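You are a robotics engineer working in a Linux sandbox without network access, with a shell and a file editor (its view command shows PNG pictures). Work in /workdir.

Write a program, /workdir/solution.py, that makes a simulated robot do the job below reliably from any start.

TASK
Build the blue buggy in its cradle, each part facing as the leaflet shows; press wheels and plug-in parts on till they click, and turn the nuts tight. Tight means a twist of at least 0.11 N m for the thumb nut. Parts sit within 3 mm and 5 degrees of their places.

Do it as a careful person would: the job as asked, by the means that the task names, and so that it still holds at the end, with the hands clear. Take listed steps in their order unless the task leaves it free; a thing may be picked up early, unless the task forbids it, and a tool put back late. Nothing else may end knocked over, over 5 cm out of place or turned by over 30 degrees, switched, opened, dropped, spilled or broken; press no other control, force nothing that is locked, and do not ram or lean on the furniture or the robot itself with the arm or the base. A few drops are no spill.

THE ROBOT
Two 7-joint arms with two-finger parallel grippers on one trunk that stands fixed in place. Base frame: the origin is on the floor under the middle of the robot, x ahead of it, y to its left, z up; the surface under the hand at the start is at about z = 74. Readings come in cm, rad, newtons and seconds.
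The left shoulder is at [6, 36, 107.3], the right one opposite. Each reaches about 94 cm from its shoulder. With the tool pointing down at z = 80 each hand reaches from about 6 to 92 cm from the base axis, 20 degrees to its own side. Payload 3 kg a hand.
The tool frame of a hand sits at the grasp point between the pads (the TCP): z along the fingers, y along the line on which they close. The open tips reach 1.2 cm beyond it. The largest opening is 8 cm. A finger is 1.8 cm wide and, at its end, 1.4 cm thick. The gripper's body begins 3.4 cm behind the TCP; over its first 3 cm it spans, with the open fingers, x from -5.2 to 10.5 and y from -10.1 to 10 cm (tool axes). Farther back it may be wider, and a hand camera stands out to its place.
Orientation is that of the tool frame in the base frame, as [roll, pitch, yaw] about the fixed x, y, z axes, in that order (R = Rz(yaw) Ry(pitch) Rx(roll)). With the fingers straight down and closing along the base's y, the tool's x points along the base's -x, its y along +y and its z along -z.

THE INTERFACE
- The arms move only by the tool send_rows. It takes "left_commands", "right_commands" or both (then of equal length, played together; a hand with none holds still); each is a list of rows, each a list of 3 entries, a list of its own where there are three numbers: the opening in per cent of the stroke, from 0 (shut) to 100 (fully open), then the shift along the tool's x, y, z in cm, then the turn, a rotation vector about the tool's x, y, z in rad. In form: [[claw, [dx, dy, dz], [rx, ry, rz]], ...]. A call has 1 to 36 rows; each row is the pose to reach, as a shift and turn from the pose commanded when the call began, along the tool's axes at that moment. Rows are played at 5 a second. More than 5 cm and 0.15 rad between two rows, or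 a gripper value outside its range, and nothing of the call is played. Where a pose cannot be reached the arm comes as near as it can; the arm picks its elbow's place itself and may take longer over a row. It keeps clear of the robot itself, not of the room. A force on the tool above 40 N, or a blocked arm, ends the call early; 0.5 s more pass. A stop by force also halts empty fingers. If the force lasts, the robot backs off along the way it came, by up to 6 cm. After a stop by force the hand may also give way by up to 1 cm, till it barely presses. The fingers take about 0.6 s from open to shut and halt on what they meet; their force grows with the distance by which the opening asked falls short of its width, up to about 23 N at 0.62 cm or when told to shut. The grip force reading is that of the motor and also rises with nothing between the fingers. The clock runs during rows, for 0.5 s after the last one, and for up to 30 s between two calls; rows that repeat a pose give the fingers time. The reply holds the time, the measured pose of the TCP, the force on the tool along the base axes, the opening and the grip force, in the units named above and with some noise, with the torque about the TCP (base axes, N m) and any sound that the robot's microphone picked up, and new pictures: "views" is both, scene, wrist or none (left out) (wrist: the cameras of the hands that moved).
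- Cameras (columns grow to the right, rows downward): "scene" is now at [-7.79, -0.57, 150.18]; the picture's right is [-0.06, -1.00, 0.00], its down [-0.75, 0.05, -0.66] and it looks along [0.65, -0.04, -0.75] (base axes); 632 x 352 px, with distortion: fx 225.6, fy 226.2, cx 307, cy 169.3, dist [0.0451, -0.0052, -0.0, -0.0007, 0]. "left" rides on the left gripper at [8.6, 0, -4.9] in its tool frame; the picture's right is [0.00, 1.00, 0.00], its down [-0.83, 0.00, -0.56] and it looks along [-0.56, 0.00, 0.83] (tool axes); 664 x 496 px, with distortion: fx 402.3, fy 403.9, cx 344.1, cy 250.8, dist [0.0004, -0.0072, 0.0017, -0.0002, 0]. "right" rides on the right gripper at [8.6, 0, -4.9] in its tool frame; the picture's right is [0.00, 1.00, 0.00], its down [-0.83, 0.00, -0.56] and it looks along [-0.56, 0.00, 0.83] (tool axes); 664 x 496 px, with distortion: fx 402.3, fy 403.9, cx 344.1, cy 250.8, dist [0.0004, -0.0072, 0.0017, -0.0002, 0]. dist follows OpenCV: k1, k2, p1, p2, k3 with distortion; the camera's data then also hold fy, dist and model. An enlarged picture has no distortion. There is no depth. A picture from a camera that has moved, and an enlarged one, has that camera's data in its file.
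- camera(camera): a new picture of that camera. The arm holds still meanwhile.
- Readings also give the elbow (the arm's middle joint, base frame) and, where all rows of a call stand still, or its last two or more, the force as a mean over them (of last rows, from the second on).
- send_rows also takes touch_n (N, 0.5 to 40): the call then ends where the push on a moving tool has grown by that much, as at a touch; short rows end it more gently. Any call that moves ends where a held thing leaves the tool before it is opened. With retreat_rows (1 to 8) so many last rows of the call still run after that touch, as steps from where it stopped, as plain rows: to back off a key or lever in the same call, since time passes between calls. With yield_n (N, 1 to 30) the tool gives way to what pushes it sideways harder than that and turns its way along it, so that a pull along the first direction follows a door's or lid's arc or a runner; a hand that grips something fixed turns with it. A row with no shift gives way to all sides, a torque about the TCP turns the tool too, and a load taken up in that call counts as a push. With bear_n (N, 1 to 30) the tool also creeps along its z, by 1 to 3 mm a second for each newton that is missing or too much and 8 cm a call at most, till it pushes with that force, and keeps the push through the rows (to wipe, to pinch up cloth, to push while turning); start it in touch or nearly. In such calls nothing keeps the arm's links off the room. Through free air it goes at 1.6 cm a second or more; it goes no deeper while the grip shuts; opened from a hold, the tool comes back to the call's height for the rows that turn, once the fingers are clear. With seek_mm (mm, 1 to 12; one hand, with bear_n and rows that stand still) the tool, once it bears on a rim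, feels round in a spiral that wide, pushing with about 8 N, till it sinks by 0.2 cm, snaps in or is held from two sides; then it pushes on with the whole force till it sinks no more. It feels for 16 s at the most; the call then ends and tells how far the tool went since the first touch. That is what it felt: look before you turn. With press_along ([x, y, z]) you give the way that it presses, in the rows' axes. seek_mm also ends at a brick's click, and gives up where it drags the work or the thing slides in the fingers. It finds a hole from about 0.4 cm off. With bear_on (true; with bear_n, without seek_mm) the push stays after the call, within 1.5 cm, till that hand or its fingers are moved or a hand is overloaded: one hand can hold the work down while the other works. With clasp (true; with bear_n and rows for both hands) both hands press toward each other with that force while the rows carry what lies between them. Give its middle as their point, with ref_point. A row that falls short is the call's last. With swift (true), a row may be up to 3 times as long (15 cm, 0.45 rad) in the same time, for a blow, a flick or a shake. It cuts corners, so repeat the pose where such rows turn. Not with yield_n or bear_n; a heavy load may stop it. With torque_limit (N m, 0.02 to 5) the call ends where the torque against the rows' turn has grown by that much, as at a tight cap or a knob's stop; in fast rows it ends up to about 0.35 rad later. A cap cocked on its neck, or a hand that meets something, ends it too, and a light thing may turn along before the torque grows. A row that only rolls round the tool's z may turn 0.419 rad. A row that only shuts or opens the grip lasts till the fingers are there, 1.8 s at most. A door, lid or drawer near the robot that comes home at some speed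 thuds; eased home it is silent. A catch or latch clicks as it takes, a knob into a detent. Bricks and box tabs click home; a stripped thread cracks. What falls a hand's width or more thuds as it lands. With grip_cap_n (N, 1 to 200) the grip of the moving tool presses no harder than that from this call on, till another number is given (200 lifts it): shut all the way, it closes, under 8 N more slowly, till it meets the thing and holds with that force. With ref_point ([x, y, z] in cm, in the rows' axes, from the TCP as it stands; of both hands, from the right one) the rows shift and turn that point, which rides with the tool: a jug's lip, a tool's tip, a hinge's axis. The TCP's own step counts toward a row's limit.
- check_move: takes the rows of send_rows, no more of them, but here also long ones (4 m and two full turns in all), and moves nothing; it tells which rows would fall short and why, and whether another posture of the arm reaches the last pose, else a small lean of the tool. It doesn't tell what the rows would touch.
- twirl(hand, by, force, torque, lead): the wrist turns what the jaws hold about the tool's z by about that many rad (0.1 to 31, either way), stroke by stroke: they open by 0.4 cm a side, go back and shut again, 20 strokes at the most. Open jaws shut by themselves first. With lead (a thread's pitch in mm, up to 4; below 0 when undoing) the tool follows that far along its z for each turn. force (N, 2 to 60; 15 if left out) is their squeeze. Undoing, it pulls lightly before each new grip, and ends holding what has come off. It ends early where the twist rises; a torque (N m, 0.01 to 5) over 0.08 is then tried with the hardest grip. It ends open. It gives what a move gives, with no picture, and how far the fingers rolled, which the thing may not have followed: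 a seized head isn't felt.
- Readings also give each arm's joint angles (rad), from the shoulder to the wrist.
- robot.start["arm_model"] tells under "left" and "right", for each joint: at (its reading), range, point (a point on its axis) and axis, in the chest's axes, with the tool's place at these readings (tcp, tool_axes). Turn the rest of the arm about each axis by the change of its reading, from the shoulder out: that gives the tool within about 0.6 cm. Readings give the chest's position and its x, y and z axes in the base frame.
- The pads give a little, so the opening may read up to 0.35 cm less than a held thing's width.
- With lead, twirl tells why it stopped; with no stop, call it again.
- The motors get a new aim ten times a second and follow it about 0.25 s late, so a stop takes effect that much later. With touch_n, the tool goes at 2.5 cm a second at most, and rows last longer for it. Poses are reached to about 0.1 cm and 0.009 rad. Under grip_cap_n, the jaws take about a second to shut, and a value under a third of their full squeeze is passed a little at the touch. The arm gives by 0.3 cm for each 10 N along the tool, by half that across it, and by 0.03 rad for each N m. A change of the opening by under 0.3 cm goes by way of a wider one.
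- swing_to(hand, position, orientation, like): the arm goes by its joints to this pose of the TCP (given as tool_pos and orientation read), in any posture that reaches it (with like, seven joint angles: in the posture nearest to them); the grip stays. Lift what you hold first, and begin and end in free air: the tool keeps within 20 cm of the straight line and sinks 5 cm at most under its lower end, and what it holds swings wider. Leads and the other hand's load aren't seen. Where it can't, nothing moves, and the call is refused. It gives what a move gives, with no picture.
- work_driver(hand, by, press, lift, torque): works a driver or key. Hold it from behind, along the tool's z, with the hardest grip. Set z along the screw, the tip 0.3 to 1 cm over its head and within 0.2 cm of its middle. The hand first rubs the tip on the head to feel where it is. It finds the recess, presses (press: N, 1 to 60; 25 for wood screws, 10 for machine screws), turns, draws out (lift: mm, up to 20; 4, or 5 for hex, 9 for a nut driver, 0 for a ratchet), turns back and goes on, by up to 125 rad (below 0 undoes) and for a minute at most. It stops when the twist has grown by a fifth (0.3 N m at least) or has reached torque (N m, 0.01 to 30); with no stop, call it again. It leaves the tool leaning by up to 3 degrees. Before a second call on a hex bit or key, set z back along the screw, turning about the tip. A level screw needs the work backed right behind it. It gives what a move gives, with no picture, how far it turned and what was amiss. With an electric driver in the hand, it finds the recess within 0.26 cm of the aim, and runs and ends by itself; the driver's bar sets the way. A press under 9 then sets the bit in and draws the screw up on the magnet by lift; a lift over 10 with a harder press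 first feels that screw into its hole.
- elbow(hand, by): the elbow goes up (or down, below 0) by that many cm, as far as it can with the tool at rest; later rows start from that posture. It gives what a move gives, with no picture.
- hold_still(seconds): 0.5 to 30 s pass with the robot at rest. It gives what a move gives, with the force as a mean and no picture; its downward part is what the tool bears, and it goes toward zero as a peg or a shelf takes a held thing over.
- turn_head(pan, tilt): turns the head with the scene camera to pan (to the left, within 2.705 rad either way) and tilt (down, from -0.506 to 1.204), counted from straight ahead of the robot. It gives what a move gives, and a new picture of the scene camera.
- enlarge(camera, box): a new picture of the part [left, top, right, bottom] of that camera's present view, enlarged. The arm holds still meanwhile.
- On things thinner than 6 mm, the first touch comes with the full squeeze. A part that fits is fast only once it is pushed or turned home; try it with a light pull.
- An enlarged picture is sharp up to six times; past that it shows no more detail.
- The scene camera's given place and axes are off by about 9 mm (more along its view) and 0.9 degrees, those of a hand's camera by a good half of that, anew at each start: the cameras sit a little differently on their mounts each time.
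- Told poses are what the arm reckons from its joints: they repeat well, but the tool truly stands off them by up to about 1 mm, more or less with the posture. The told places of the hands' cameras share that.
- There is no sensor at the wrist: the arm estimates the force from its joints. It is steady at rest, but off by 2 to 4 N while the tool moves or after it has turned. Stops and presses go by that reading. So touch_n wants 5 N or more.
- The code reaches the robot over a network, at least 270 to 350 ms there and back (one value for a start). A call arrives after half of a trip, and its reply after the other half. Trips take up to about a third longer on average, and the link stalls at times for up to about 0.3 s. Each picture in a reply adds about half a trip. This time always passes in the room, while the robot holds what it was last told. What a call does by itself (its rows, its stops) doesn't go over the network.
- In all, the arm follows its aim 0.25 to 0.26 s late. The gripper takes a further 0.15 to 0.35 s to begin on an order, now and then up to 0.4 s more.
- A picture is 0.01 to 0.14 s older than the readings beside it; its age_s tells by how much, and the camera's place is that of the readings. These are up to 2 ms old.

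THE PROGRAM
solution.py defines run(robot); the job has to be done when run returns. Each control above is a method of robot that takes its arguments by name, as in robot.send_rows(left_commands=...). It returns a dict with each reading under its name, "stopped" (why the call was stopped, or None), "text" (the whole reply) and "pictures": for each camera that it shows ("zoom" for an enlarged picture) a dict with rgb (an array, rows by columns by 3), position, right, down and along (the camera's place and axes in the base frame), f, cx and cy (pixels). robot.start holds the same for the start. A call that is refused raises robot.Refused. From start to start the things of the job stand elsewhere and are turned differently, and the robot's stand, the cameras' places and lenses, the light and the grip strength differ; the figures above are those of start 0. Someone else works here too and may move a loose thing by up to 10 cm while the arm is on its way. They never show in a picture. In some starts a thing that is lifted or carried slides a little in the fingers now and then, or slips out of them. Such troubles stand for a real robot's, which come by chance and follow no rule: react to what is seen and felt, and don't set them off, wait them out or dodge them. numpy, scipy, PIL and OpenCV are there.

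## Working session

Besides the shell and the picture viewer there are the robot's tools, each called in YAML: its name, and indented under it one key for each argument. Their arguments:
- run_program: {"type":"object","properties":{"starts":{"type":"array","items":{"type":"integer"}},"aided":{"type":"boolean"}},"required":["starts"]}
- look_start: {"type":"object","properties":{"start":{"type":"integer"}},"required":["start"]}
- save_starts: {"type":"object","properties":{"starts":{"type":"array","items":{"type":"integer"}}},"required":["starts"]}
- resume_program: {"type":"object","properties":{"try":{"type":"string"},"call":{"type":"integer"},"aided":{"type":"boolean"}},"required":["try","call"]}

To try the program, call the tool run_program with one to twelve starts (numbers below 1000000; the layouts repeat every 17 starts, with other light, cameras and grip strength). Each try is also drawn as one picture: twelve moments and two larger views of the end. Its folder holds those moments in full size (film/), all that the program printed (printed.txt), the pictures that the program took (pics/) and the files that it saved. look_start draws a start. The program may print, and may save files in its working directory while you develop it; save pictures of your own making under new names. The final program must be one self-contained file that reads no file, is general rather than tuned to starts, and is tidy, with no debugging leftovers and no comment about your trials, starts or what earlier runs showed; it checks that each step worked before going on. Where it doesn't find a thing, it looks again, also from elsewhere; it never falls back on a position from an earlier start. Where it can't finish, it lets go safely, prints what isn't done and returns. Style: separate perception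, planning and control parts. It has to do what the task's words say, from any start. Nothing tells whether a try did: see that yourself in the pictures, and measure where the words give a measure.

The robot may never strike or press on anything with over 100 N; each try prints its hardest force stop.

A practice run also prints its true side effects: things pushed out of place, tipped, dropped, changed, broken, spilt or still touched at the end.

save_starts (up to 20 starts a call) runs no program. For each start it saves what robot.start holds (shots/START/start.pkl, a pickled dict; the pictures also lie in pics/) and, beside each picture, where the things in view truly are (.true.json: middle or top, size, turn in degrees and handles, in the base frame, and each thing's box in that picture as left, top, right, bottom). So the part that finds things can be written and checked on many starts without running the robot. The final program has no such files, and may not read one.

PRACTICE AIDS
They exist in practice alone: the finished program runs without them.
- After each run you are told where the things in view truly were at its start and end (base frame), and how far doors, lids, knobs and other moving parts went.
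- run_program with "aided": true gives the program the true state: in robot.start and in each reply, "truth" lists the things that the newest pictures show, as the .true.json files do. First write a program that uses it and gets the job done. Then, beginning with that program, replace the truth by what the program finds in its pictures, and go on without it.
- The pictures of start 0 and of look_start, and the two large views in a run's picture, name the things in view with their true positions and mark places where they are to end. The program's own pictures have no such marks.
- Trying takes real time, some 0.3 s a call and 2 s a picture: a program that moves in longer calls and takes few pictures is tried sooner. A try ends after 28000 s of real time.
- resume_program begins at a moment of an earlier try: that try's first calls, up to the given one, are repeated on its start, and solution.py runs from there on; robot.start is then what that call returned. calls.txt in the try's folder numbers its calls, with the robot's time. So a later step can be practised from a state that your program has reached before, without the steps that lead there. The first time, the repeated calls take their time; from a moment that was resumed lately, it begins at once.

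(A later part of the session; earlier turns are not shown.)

View /workdir/dev/v.png

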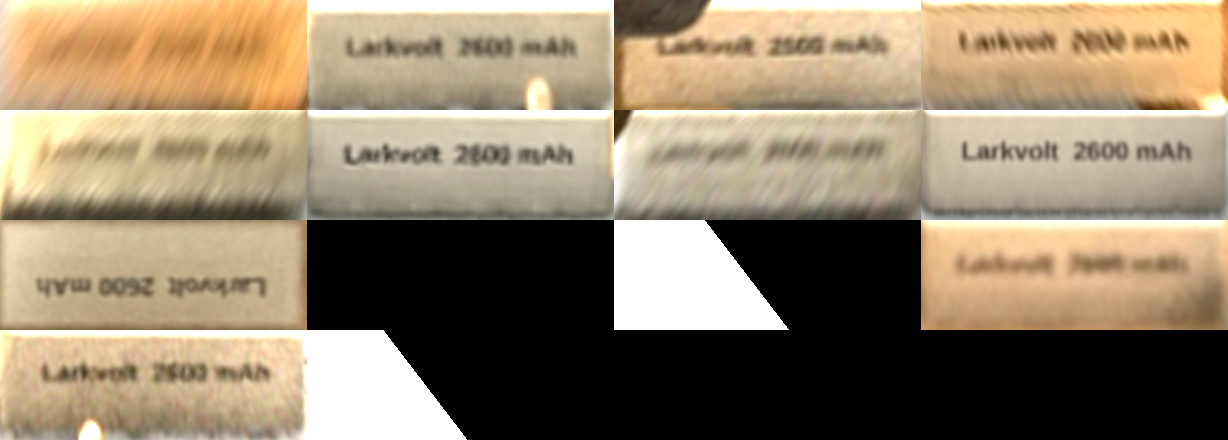

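```bash
cd /workdir; wc -l src/*.py dev/*.py | tail -50
```

```text
dev/build.sh [final] builds solution.py (dev adds dev/trailer.py: log.txt + rec.pkl per run; touch /workdir/STOP aborts runs). dev/t22.py THRESH layouts = planner-only test.
   246 src/a_geometry.py
   178 src/b_kit.py
   439 src/c_perception.py
   182 src/cc_world.py
    76 src/d_kinematics.py
   309 src/e_planning.py
   473 src/f_control.py
    49 dev/base.py
     5 dev/data.py
    67 dev/exp9.py
    10 dev/flt.py
    46 dev/lib.py
   124 dev/measure.py
    18 dev/mont.py
    28 dev/rig2.py
    11 dev/show.py
    36 dev/t1.py
    19 dev/t10.py
    13 dev/t11.py
    14 dev/t12.py
     6 dev/t13.py
    20 dev/t14.py
     9 dev/t15.py
    13 dev/t16.py
    17 dev/t17.py
    14 dev/t18.py
     7 dev/t19.py
     9 dev/t2.py
    12 dev/t20.py
     7 dev/t21.py
    21 dev/t22.py
    12 dev/t23.py
    15 dev/t3.py
     7 dev/t4.py
    13 dev/t5.py
    18 dev/t6.py
    12 dev/t7.py
    23 dev/t8.py
    14 dev/t9.py
    68 dev/trailer.py
  2660 total
```

```bash
cd /workdir; cat src/a_geometry.py src/b_kit.py
```

```text
"""Builds the blue buggy in its cradle, in the order of the leaflet.

Lengths are in cm, angles in rad, and a pose is a 4 x 4 matrix. The file has five parts:
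geometry, the kit (shapes and places of the parts), perception, planning and control.
"""
import functools
import itertools
from dataclasses import dataclass, field, replace

import cv2
import numpy as np
from scipy import ndimage, optimize
from scipy.spatial.transform import Rotation

# ======================================================================================
# Geometry
# ======================================================================================

X, Y, Z = np.eye(3)
DEG = np.pi / 180


def unit(v):
    v = np.asarray(v, float)
    return v / (np.linalg.norm(v, axis=-1, keepdims=True) + 1e-12)


def dot(a, b):
    return np.einsum('...i,...i->...', a, b)


def pose(rotation=np.eye(3), position=(0, 0, 0)):
    T = np.eye(4)
    T[:3, :3], T[:3, 3] = rotation, position
    return T


def shift(vector):
    return pose(position=vector)


def turn(rotvec):
    return pose(cv2.Rodrigues(np.asarray(rotvec, float))[0])


def inverse(T):
    return pose(T[:3, :3].T, -T[:3, :3].T @ T[:3, 3])


def apply(T, points):
    return np.asarray(points) @ T[:3, :3].T + T[:3, 3]


def rotvec_of(T):
    return Rotation.from_matrix(T[:3, :3]).as_rotvec()


def nudged(T, step):
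    """T shifted by step[:3] and turned about its own origin by step[3:], in the outer axes."""
    return pose(turn(step[3:])[:3, :3] @ T[:3, :3], T[:3, 3] + step[:3])


def stirred(poses, pivot, steps):
    """Like nudged, for rows of steps, and turning about a point given in the poses' own axes."""
    moved = np.array(np.broadcast_to(poses @ shift(pivot), (len(steps), 4, 4)))
    moved[:, :3, :3] = Rotation.from_rotvec(steps[:, 3:]).as_matrix() @ moved[:, :3, :3]
    moved[:, :3, 3] += steps[:, :3]
    return moved @ shift(-pivot)


def step_between(A, B):
    """The step for which nudged(A, step) is B."""
    return np.r_[B[:3, 3] - A[:3, 3], rotvec_of(B[:3, :3] @ A[:3, :3].T)]


def apart(A, B):
    """The distance and the angle between two poses."""
    step = step_between(A, B)
    return np.linalg.norm(step[:3]), np.linalg.norm(step[3:])


def aligning(a, b):
    """The rotation vector of the least turn that takes direction a to direction b."""
    normal = np.cross(a, b)
    return unit(normal) * np.arctan2(np.linalg.norm(normal), a @ b)


def sphere_points(count):
    """Directions spread evenly over a sphere."""
    z, angle = np.linspace(-1, 1, 2 * count + 1)[1::2], np.arange(count) * np.pi * (3 - np.sqrt(5))
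    return np.c_[np.sqrt(1 - z * z) * np.cos(angle), np.sqrt(1 - z * z) * np.sin(angle), z]


@dataclass
class Solid:
    """A block, or with an axis the rod inside that block, in one paint."""
    low: np.ndarray
    high: np.ndarray
    paint: str
    axis: int = -1
    fillet: float = 0.0
    outlined: bool = True

    def edges(self, spacing):
        """Rows of point, tangent, the two normals that meet there, and radius of rounding."""
        middle, half = (self.low + self.high) / 2, (self.high - self.low) / 2
        for k in range(3) if self.axis < 0 else [self.axis]:
            along, u, v = np.roll(np.eye(3), -k, 0)
            radius = self.fillet if self.axis < 0 else half @ u
            count = int(round(2 * (half[k] - self.fillet) / spacing))
            for a, b, i in itertools.product((u, -u), (v, -v), range(count)):
                offset = along * (half[k] - self.fillet) * ((2 * i + 1) / count - 1)
                yield np.r_[middle + (a + b) * (half - radius) + offset, along, a, b, radius]
            if self.axis >= 0:
                count = max(10, int(2 * np.pi * radius / spacing))
                for end, angle in itertools.product((along, -along), np.arange(count) * 2 * np.pi / count):
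                    out = u * np.cos(angle) + v * np.sin(angle)
                    point = middle + out * (radius - self.fillet) + end * (half[k] - self.fillet)
                    yield np.r_[point, np.cross(along, out), out, end, self.fillet]

    def patches(self, spacing):
        """Rows of point, normal and area that cover the surface."""
        middle, half = (self.low + self.high) / 2, (self.high - self.low) / 2
        counts = np.ceil(2 * half / spacing).astype(int)
        ticks = [h * ((2 * np.arange(n) + 1) / n - 1) for h, n in zip(half, counts)]
        cell = 2 * half / counts
        for k in range(3) if self.axis < 0 else [self.axis]:
            along, u, v = np.roll(np.eye(3), -k, 0)
            i, j = (k + 1) % 3, (k + 2) % 3
            for end, a, b in itertools.product((along, -along), ticks[i], ticks[j]):
                if self.axis < 0 or np.hypot(a, b) < half[i]:
                    yield np.r_[middle + end * half[k] + a * u + b * v, end, cell[i] * cell[j]]
            if self.axis >= 0:
                count = max(6, int(2 * np.pi * half[i] / spacing))
                for c, angle in itertools.product(ticks[k], np.arange(count) * 2 * np.pi / count):
                    out = u * np.cos(angle) + v * np.sin(angle)
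                    yield np.r_[middle + out * half[i] + c * along, out, cell[k] * 2 * np.pi * half[i] / count]


def span(extent):
    """A pair of bounds, from such a pair or from a half width about zero."""
    return sorted(extent) if np.ndim(extent) else (-extent, extent)


def block(x, y, z, paint, **options):
    low, high = np.array([span(x), span(y), span(z)], float).T
    return Solid(low, high, paint, **options)


def rod(x, y, z, radius, paint, **options):
    """A rod along the one coordinate that is given as a pair of bounds."""
    axis = [np.ndim(c) for c in (x, y, z)].index(1)
    bounds = [c if np.ndim(c) else (c - radius, c + radius) for c in (x, y, z)]
    return block(*bounds, paint, axis=axis, **options)


class Shape:
    """A rigid set of solids, with samples of its edges and its surface."""

    def __init__(self, solids, spacing=None):
        self.solids = solids
        low, high = np.array([s.low for s in solids]), np.array([s.high for s in solids])
        self.middles, self.halves = (low + high) / 2, (high - low) / 2
        self.low, self.high = low.min(0), high.max(0)
        self.middle, self.radius = (self.low + self.high) / 2, np.linalg.norm(self.high - self.low) / 2
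        self.corners = np.array(list(itertools.product(*zip(self.low, self.high))))
        self.paints = np.array([PAINT_NAMES.index(s.paint) for s in solids])
        self.rods = np.flatnonzero([s.axis >= 0 for s in solids])
        self.across = np.array([np.arange(3) != solids[i].axis for i in self.rods], float).reshape(-1, 3)
        self.rod_radii = dot(self.halves[self.rods], self.across) / 2
        if spacing:
            self.edges = np.array([np.r_[row, i] for i, s in enumerate(solids) if s.outlined
                                   for row in s.edges(spacing)])
            patches = np.array([np.r_[row, i] for i, s in enumerate(solids) for row in s.patches(spacing)])
            self.patches = patches[self.distance(patches[:, :3] + 0.005 * patches[:, 3:6]) > 0]
            rims = self.edges[:, :3] + self.edges[:, 12:13] * unit(self.edges[:, 6:9] + self.edges[:, 9:12])
            self.skin = np.r_[rims, self.patches[:, :3]]
            tips = np.unique((self.skin @ sphere_points(60).T).argmax(0))
            self.feet = np.r_[self.skin[tips], self.skin[::len(self.skin) // 40]]

    def distance(self, points):
        """Signed distance of points from the surface."""
        offset = np.abs(points[:, None] - self.middles)
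        beyond = offset - self.halves
        if len(self.rods):
            radial = np.sqrt(dot(offset[:, self.rods] ** 2, self.across)) - self.rod_radii
            axial = dot(beyond[:, self.rods], 1 - self.across)
            beyond[:, self.rods] = np.stack([radial, axial, np.minimum(axial, 0) - 1e3], -1)
        outside = np.maximum(beyond, 0)
        return (np.sqrt(dot(outside, outside)) + np.minimum(beyond.max(-1), 0)).min(1)

    def cast(self, eye, rays):
        """How far each ray from eye goes till it meets each solid (infinite for a miss)."""
        origin = eye - self.middles
        slope = 1 / np.where(np.abs(rays) < 1e-9, 1e-9, rays)
        enter, leave = np.full((2, len(rays), len(origin)), [[[0.0]], [[np.inf]]])
        for k in range(3):
            middle, half = np.outer(slope[:, k], -origin[:, k]), np.outer(np.abs(slope[:, k]), self.halves[:, k])
            enter, leave = np.maximum(enter, middle - half), np.minimum(leave, middle + half)
        if len(self.rods):
            flat = origin[self.rods] * self.across
            a, b = rays ** 2 @ self.across.T + 1e-12, rays @ flat.T
            square = b * b - a * (dot(flat, flat) - self.rod_radii ** 2)
            root = np.sqrt(np.abs(square)) * np.sign(square)
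            enter[:, self.rods] = np.maximum(enter[:, self.rods], (-b - root) / a)
            leave[:, self.rods] = np.minimum(leave[:, self.rods], (-b + root) / a)
        return np.where(enter < leave, enter, np.inf)


@dataclass(eq=False)
class Body:
    """A shape at a pose."""
    shape: Shape
    pose: np.ndarray

    @property
    def middle(self):
        return apply(self.pose, self.shape.middle)

    @property
    def corners(self):
        return apply(self.pose, self.shape.corners)

    @property
    def skin(self):
        return apply(self.pose, self.shape.skin)

    def distance(self, points):
        return self.shape.distance((points - self.pose[:3, 3]) @ self.pose[:3, :3])

    def cast(self, eye, rays):
        return self.shape.cast((eye - self.pose[:3, 3]) @ self.pose[:3, :3], rays @ self.pose[:3, :3])


def first_hits(bodies, eye, rays):
    """The depth and the paint of what each ray from eye meets first (paint -1 for nothing)."""
    depth, paint = np.full(len(rays), np.inf), np.full(len(rays), -1)
    for body in bodies:
        towards = body.middle - eye
        near = np.flatnonzero(towards @ towards - (rays @ towards) ** 2 < body.shape.radius ** 2)
        if len(near):
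            depths = body.cast(eye, rays[near])
            first, least = depths.argmin(1), depths.min(1)
            nearer = least < depth[near]
            depth[near[nearer]], paint[near[nearer]] = least[nearer], body.shape.paints[first[nearer]]
    return depth, paint


# ======================================================================================
# The kit
# ======================================================================================
# A part's axes are those that it has on the finished buggy: x to the rear and z up. Seats
# are given from the middle of the top of the chassis plate.

# A paint, relative to the grey mat under the same light: log brightness, its spread,
# (R - G) and (G - B) as shares of R + G + B, and the spread of its saturation.
PAINTS = {
    'mat': (-0.03, 0.16, 0.002, 0.003, 0.008), 'wood': (0.13, 0.22, 0.103, 0.106, 0.008),
    'paper': (0.42, 0.3, 0.031, 0.03, 0.02), 'white': (0.1, 0.45, 0.042, 0.045, 0.02),
    'black': (-1.45, 0.5, 0.008, -0.01, 0.01), 'steel': (-0.1, 0.45, 0.026, 0.02, 0.02),
    'yellow': (-0.12, 0.4, 0.123, 0.3, 0.03), 'brass': (-0.25, 0.45, 0.148, 0.257, 0.02),
    'red': (-0.42, 0.32, 0.35, 0.03, 0.11), 'green': (-0.72, 0.35, -0.18, 0.18, 0.08),
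    'teal': (-0.55, 0.4, -0.22, 0.03, 0.04), 'blue': (-0.1, 0.25, -0.14, -0.208, 0.03)}
PAINT_NAMES = list(PAINTS)
SIDES = (1, -1)
POSTS = [(x, y) for x in (5.8, -5.8) for y in (3.6, -3.6)]
TABLE_HEIGHT = 74.0
TABLE_LEVEL, BOARD_LEVEL, DECK_LEVEL = -4.4, -2.6, 4.2

TABLE = Shape([block((-20, 50), 62, (TABLE_LEVEL - 3, TABLE_LEVEL), 'wood')])
SURROUNDS = Shape([block(90, (65, 90), 90, 'wood'), block(90, (-90, -63), (-9, 28), 'wood')])
BOARD = Shape(
    [block((-15, 17), 34, (BOARD_LEVEL - 0.02, BOARD_LEVEL), 'mat'),
     block((-15, 17), 34, (TABLE_LEVEL, BOARD_LEVEL - 0.02), 'wood', outlined=False)], 1.5)
CRADLE = Shape(
    [block(6.6, 3.6, (BOARD_LEVEL, -0.4), 'wood')]
    + [block((7.2 * s, 7.7 * s), 1.5, (BOARD_LEVEL, 0), 'wood') for s in SIDES]
    + [block((2.05, 4.45), (5 * s, 5.5 * s), (BOARD_LEVEL, 0), 'wood') for s in SIDES], 0.6)
PEGS = Shape([rod(x, y, (BOARD_LEVEL, BOARD_LEVEL + 0.8), 0.24, 'wood')
              for x, y in [(-7.5, 21), (-7.5, -21), *itertools.product((1.5, 6.5), (24, 28.5))]])
LEAFLET = Shape([block((0, 0.3), 21, (0.4, 30.1), 'paper')], 1.5)
LEAFLET_FOOT = Shape([block((0, 0.3), 21, (0.4, 4), 'paper'), block((0.1, 0.2), 25, (-3, 4), 'wood')])
LEAFLET_BASE = Shape([block((0, 16), 21.3, (0, 0.3), 'paper')])
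LEAFLET_LEAN = turn(29.5 * DEG * Y)

CHASSIS = Shape(
    [block(7, 4.8, (-0.4, 0), 'blue', fillet=0.08), block((-6.2, -5.55), 0.3, (0, 0.02), 'white', outlined=False)]
    + [rod(x, y, (-0.2, 5.2), 0.23, 'steel', fillet=0.15) for x, y in POSTS]
    + [solid for s in SIDES for solid in (
        block(4.91, (1.26 * s, 1.5 * s), (0, 0.8), 'black'),
        block((4.66 * s, 4.91 * s), 1.5, (0, 0.8), 'black'),
        block((-4.0, -0.1), (2.27 * s, 2.57 * s), (0, 1.48), 'black'),
        block((-4.0, -0.1), (4.58 * s, 4.8 * s), (0, 0.6), 'black'),
        block((-4.26, -3.96), (2.27 * s, 4.8 * s), (0, 0.9), 'black'),
        block((2.55, 2.85), (2.27 * s, 4.8 * s), (0, 0.9), 'black'))], 0.5)
DECK = Shape(
    [block(7, 4.8, (-0.4, 0), 'blue', fillet=0.06), block((-3.8, -3.35), 0.25, (0, 0.02), 'white', outlined=False),
     block((-0.9, 2.9), 0.7, (0, 0.5), 'black'), block((-0.5, 2.5), 0.4, (0.5, 1.1), 'black'),
     block((-6.1, -5.5), 1, (0, 0.6), 'black')]
    + [block(1.8, (4.0 * s, 4.4 * s), (0, 0.6), 'black') for s in SIDES]
    + [block((-3.7, 1.9), (2.87 * s, 4.27 * s), (-1.95, -0.4), 'black') for s in SIDES]
    + [rod(x, y, (0, 0.005), 0.29, 'black') for x, y in POSTS], 0.5)
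MOTOR = Shape(
    [block((-3.2, 0.6), 0.95, 1.1, 'yellow', fillet=0.2), block((0.6, 2.7), 0.8, 1, 'steel', fillet=0.45),
     block((2.7, 3.2), 0.7, 0.9, 'black', fillet=0.2),
     rod(-2.1, (0.95, 1.35), 0, 0.43, 'yellow'), rod(-2.1, (1.25, 2.15), 0, 0.27, 'white', fillet=0.1)], 0.3)
BATTERY = Shape([block(4.6, 1.2, 1.65, 'white', fillet=0.25)], 0.4)
SPACER = Shape([rod(0, 0, (-1.9, 1.9), 0.6, 'white'), rod(0, 0, (-1.905, 1.905), 0.27, 'black')], 0.2)
NUT = Shape([rod(0, 0, (0.3, 1.2), 1, 'brass'), rod(0, 0, (0, 0.3), 0.6, 'brass'),
             rod(0, 0, (1, 1.205), 0.28, 'black'), rod(0, 0, (-0.005, 0.2), 0.33, 'black')], 0.2)
WHEEL = Shape([rod(0, 0, (0.4, 1.4), 2.9, 'black'), rod(0, 0, (0.395, 1.405), 2.4, 'yellow'),
               rod(0, 0, (1, 1.41), 0.6, 'black'), rod(0, 0, (0, 0.4), 0.65, 'yellow'),
               rod(0, 0, (-0.005, 0.2), 0.33, 'black')], 0.35)
COMPUTER = Shape(
    [block(3.3, 2.1, (0.8, 0.96), 'green'), block((1.95, 3.25), 0.7, (0.96, 1.7), 'steel'),
     block((-1.8, 1.0), 0.6, (0.96, 1.4), 'black'), block((-1.5, 0.7), 0.3, (1.4, 2.0), 'black'),
     block((-3, -2.1), 0.55, (0.96, 1.1), 'black'), block(1.74, 0.64, (0.1, 0.8), 'black')]
    + [block((-3.1, 1.9), (1.82 * s, 2.1 * s), (0.96, 1.8), 'black') for s in SIDES]
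    + [rod(2.9 * a, 1.7 * b, (0, 0.8), 0.21, 'brass') for a in SIDES for b in SIDES], 0.3)
DRIVER = Shape(
    [block(2.2, 1.7, (0.8, 0.96), 'red'), block((-2.05, -1.35), 1.2, (0.96, 1.8), 'blue'),
     block(0.8, 0.8, (0.96, 2.3), 'steel'), block(1.38, 0.58, (0, 0.8), 'black')]
    + [rod(1.6, 0.9 * s, (0.96, 1.7), 0.32, 'black') for s in SIDES], 0.25)
SENSOR = Shape(
    [block(0.45, 2.2, (0.8, 2.9), 'teal', fillet=0.1), block((-0.78, 0.58), 1.38, (0, 0.8), 'black')]
    + [solid for s in SIDES for solid in (rod((-1.05, -0.45), 1.25 * s, 1.85, 0.75, 'steel'),
                                          rod((-1.06, -1), 1.25 * s, 1.85, 0.6, 'black'))], 0.25)
STRIP = Shape(
    [block(2.8, 0.55, (0.88, 1.58), 'white', fillet=0.12), block(2.16, 0.53, (0, 0.88), 'white')]
    + [block((x - 0.26, x + 0.26), 0.26, (1.58, 1.6), 'yellow') for x in (-2.1, -0.7, 0.7, 2.1)], 0.25)


@dataclass
class Pinch:
    """A spot at which the pads can take a part, and how far past that spot the fingertips may reach."""
    centre: tuple
    axis: np.ndarray
    width: float
    bites: tuple
    cost: float = 0.0


def spins(count):
    """Evenly spaced turns about z."""
    return np.array([turn(Z * 2 * np.pi * k / count) for k in range(count)])


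@dataclass(eq=False)
class Kind:
    """A kind of part: how it looks, where the fingers may take it and how it goes on.

    travel is the length over which it slides home, twins are the turns that leave it as it is,
    and a squat part rights itself if it is set down askew.
    """
    name: str
    shape: Shape
    paint: str
    seats: list
    pinches: list
    travel: float
    joint: str = 'rests'
    twins: np.ndarray = field(default_factory=lambda: spins(1))
    squat: bool = False

    def outward(self, seat):
        """The direction in which the part would come off a seat."""
        return seat[:3, 2] if abs(seat[2, 2]) < 0.5 else Z


OVER = turn(np.pi * X)
ROUND = spins(24)
KINDS = [
    Kind('motor', MOTOR, 'yellow', [shift((-0.705, 3.575, 1.1)), shift((-0.705, -3.575, 1.1)) @ OVER],
         [Pinch((x, 0, 0.85 * s), Y, 1.9, (0.3, 0.13), cost) for x, cost in ((-2.2, 0.1), (-1.1, 0), (-0.3, 0.1)) for s in SIDES]
         + [Pinch((0, 0, 0), X, 6.4, (0.5,), 0.5), Pinch((-1.1, 0, 0), Z, 2.2, (0.5,), 0.5)],
         1.5, squat=True),
    Kind('battery', BATTERY, 'white', [shift((0, 0, 1.65))],
         [Pinch((x, 0, 1.15 * s), Y, 2.4, (0.4, 0.2), 0.15 * abs(x)) for x in (0, 2, -2) for s in SIDES]
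         + [Pinch((2 * s, 0, 0), Z, 3.3, (0.6,), 0.3) for s in SIDES],
         2.3, twins=spins(2)),
    Kind('spacer', SPACER, 'white', [shift((x, y, 1.9)) for x, y in POSTS],
         [Pinch((0, 0, 1.2), Y, 1.2, (0.8, 0.4))],
         5.2, twins=np.r_[ROUND, ROUND @ OVER]),
    Kind('deck', DECK, 'blue', [shift((0, 0, DECK_LEVEL))],
         [Pinch((0.1, 0, 0.3), Y, 1.4, (0.15,))],
         1.6),
    Kind('nut', NUT, 'brass', [shift((x, y, DECK_LEVEL)) for x, y in POSTS],
         [Pinch((0, 0, 0.75), Y, 2, (0.45, 0.2, -0.03))],
         1.0, 'screws', ROUND, squat=True),
    Kind('wheel', WHEEL, 'yellow', [shift((-2.805, 4.9 * s, 1.1)) @ turn(-s * np.pi / 2 * X) for s in SIDES],
         [Pinch((0, 0, 0.9), Y, 5.8, (0.55, 0.35))],
         0.85, 'clicks', ROUND, squat=True),
    Kind('computer', COMPUTER, 'green', [shift((1, 0, 4.7))],
         [Pinch((0, 0, 1.35), Y, 4.2, (0.6, 0.3)), Pinch((0, 0, 0.9), X, 6.6, (0.5,), 0.6)],
         0.6, 'clicks', squat=True),
    Kind('driver', DRIVER, 'red', [shift((0.6, 0, 6.1))],
         [Pinch((0, 0, 1.8), Y, 1.6, (0.5, 0.25)), Pinch((0, 0, 0.88), Y, 3.4, (0.25,), 0.5),
          Pinch((0, 0, 0.88), X, 4.4, (0.3,), 0.5), Pinch((0, 0, 0.35), Y, 1.16, (0.25,), 0.2)],
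         0.6, 'clicks'),
    Kind('sensor', SENSOR, 'teal', [shift((-5.7, 0, 4.25))],
         [Pinch((-0.05, 0, 2.2), Y, 4.4, (0.65, 0.4)), Pinch((-0.3, 0, 2), X, 1.5, (0.7,), 0.6)],
         0.6, 'clicks'),
    Kind('strip', STRIP, 'white', [shift((0, 4.2 * s, 4.35)) for s in SIDES],
         [Pinch((x, 0, 1.15), Y, 1.1, (0.5, 0.25), 0.3 * abs(x)) for x in (0, 2, -2)]
         + [Pinch((0, 0, 1.23), X, 5.6, (0.5,), 0.3)],
         0.5, 'clicks', spins(2), squat=True)]


def finger_thickness(z):
    return np.interp(z, (-2.9, 1.2), (2.65, 1.4))


@functools.cache
def fingers(gap):
    """The two fingers in the tool frame, that far apart."""
    return Shape([block(0.9, (gap / 2 * s, (gap / 2 + finger_thickness(np.mean(z))) * s), z, 'black')
                  for s in SIDES for z in ((0.4, 1.2), (-1.2, 0.4), (-3.4, -1.2))])


PALM = Shape([block(1.9, 10.1, (-9.5, -3.4), 'white'), block((-5.2, -1.9), 1.6, (-8.2, -4.6), 'black'),
              block((7.6, 10.5), 1.4, (-8, -4.5), 'black'), block((1.9, 7.6), 0.6, (-8, -6), 'black'),
              rod(0, 0, (-16, -9.5), 5, 'white')], 1.0)
HAND_BOUNDS = Shape([block((-7, 10.5), 10, (-35, 1.2), 'white')])
CAMERA_MOUNT = shift((8.6, 0, -4.9)) @ turn(-34.2 * DEG * Y) @ turn(90 * DEG * Z)
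```

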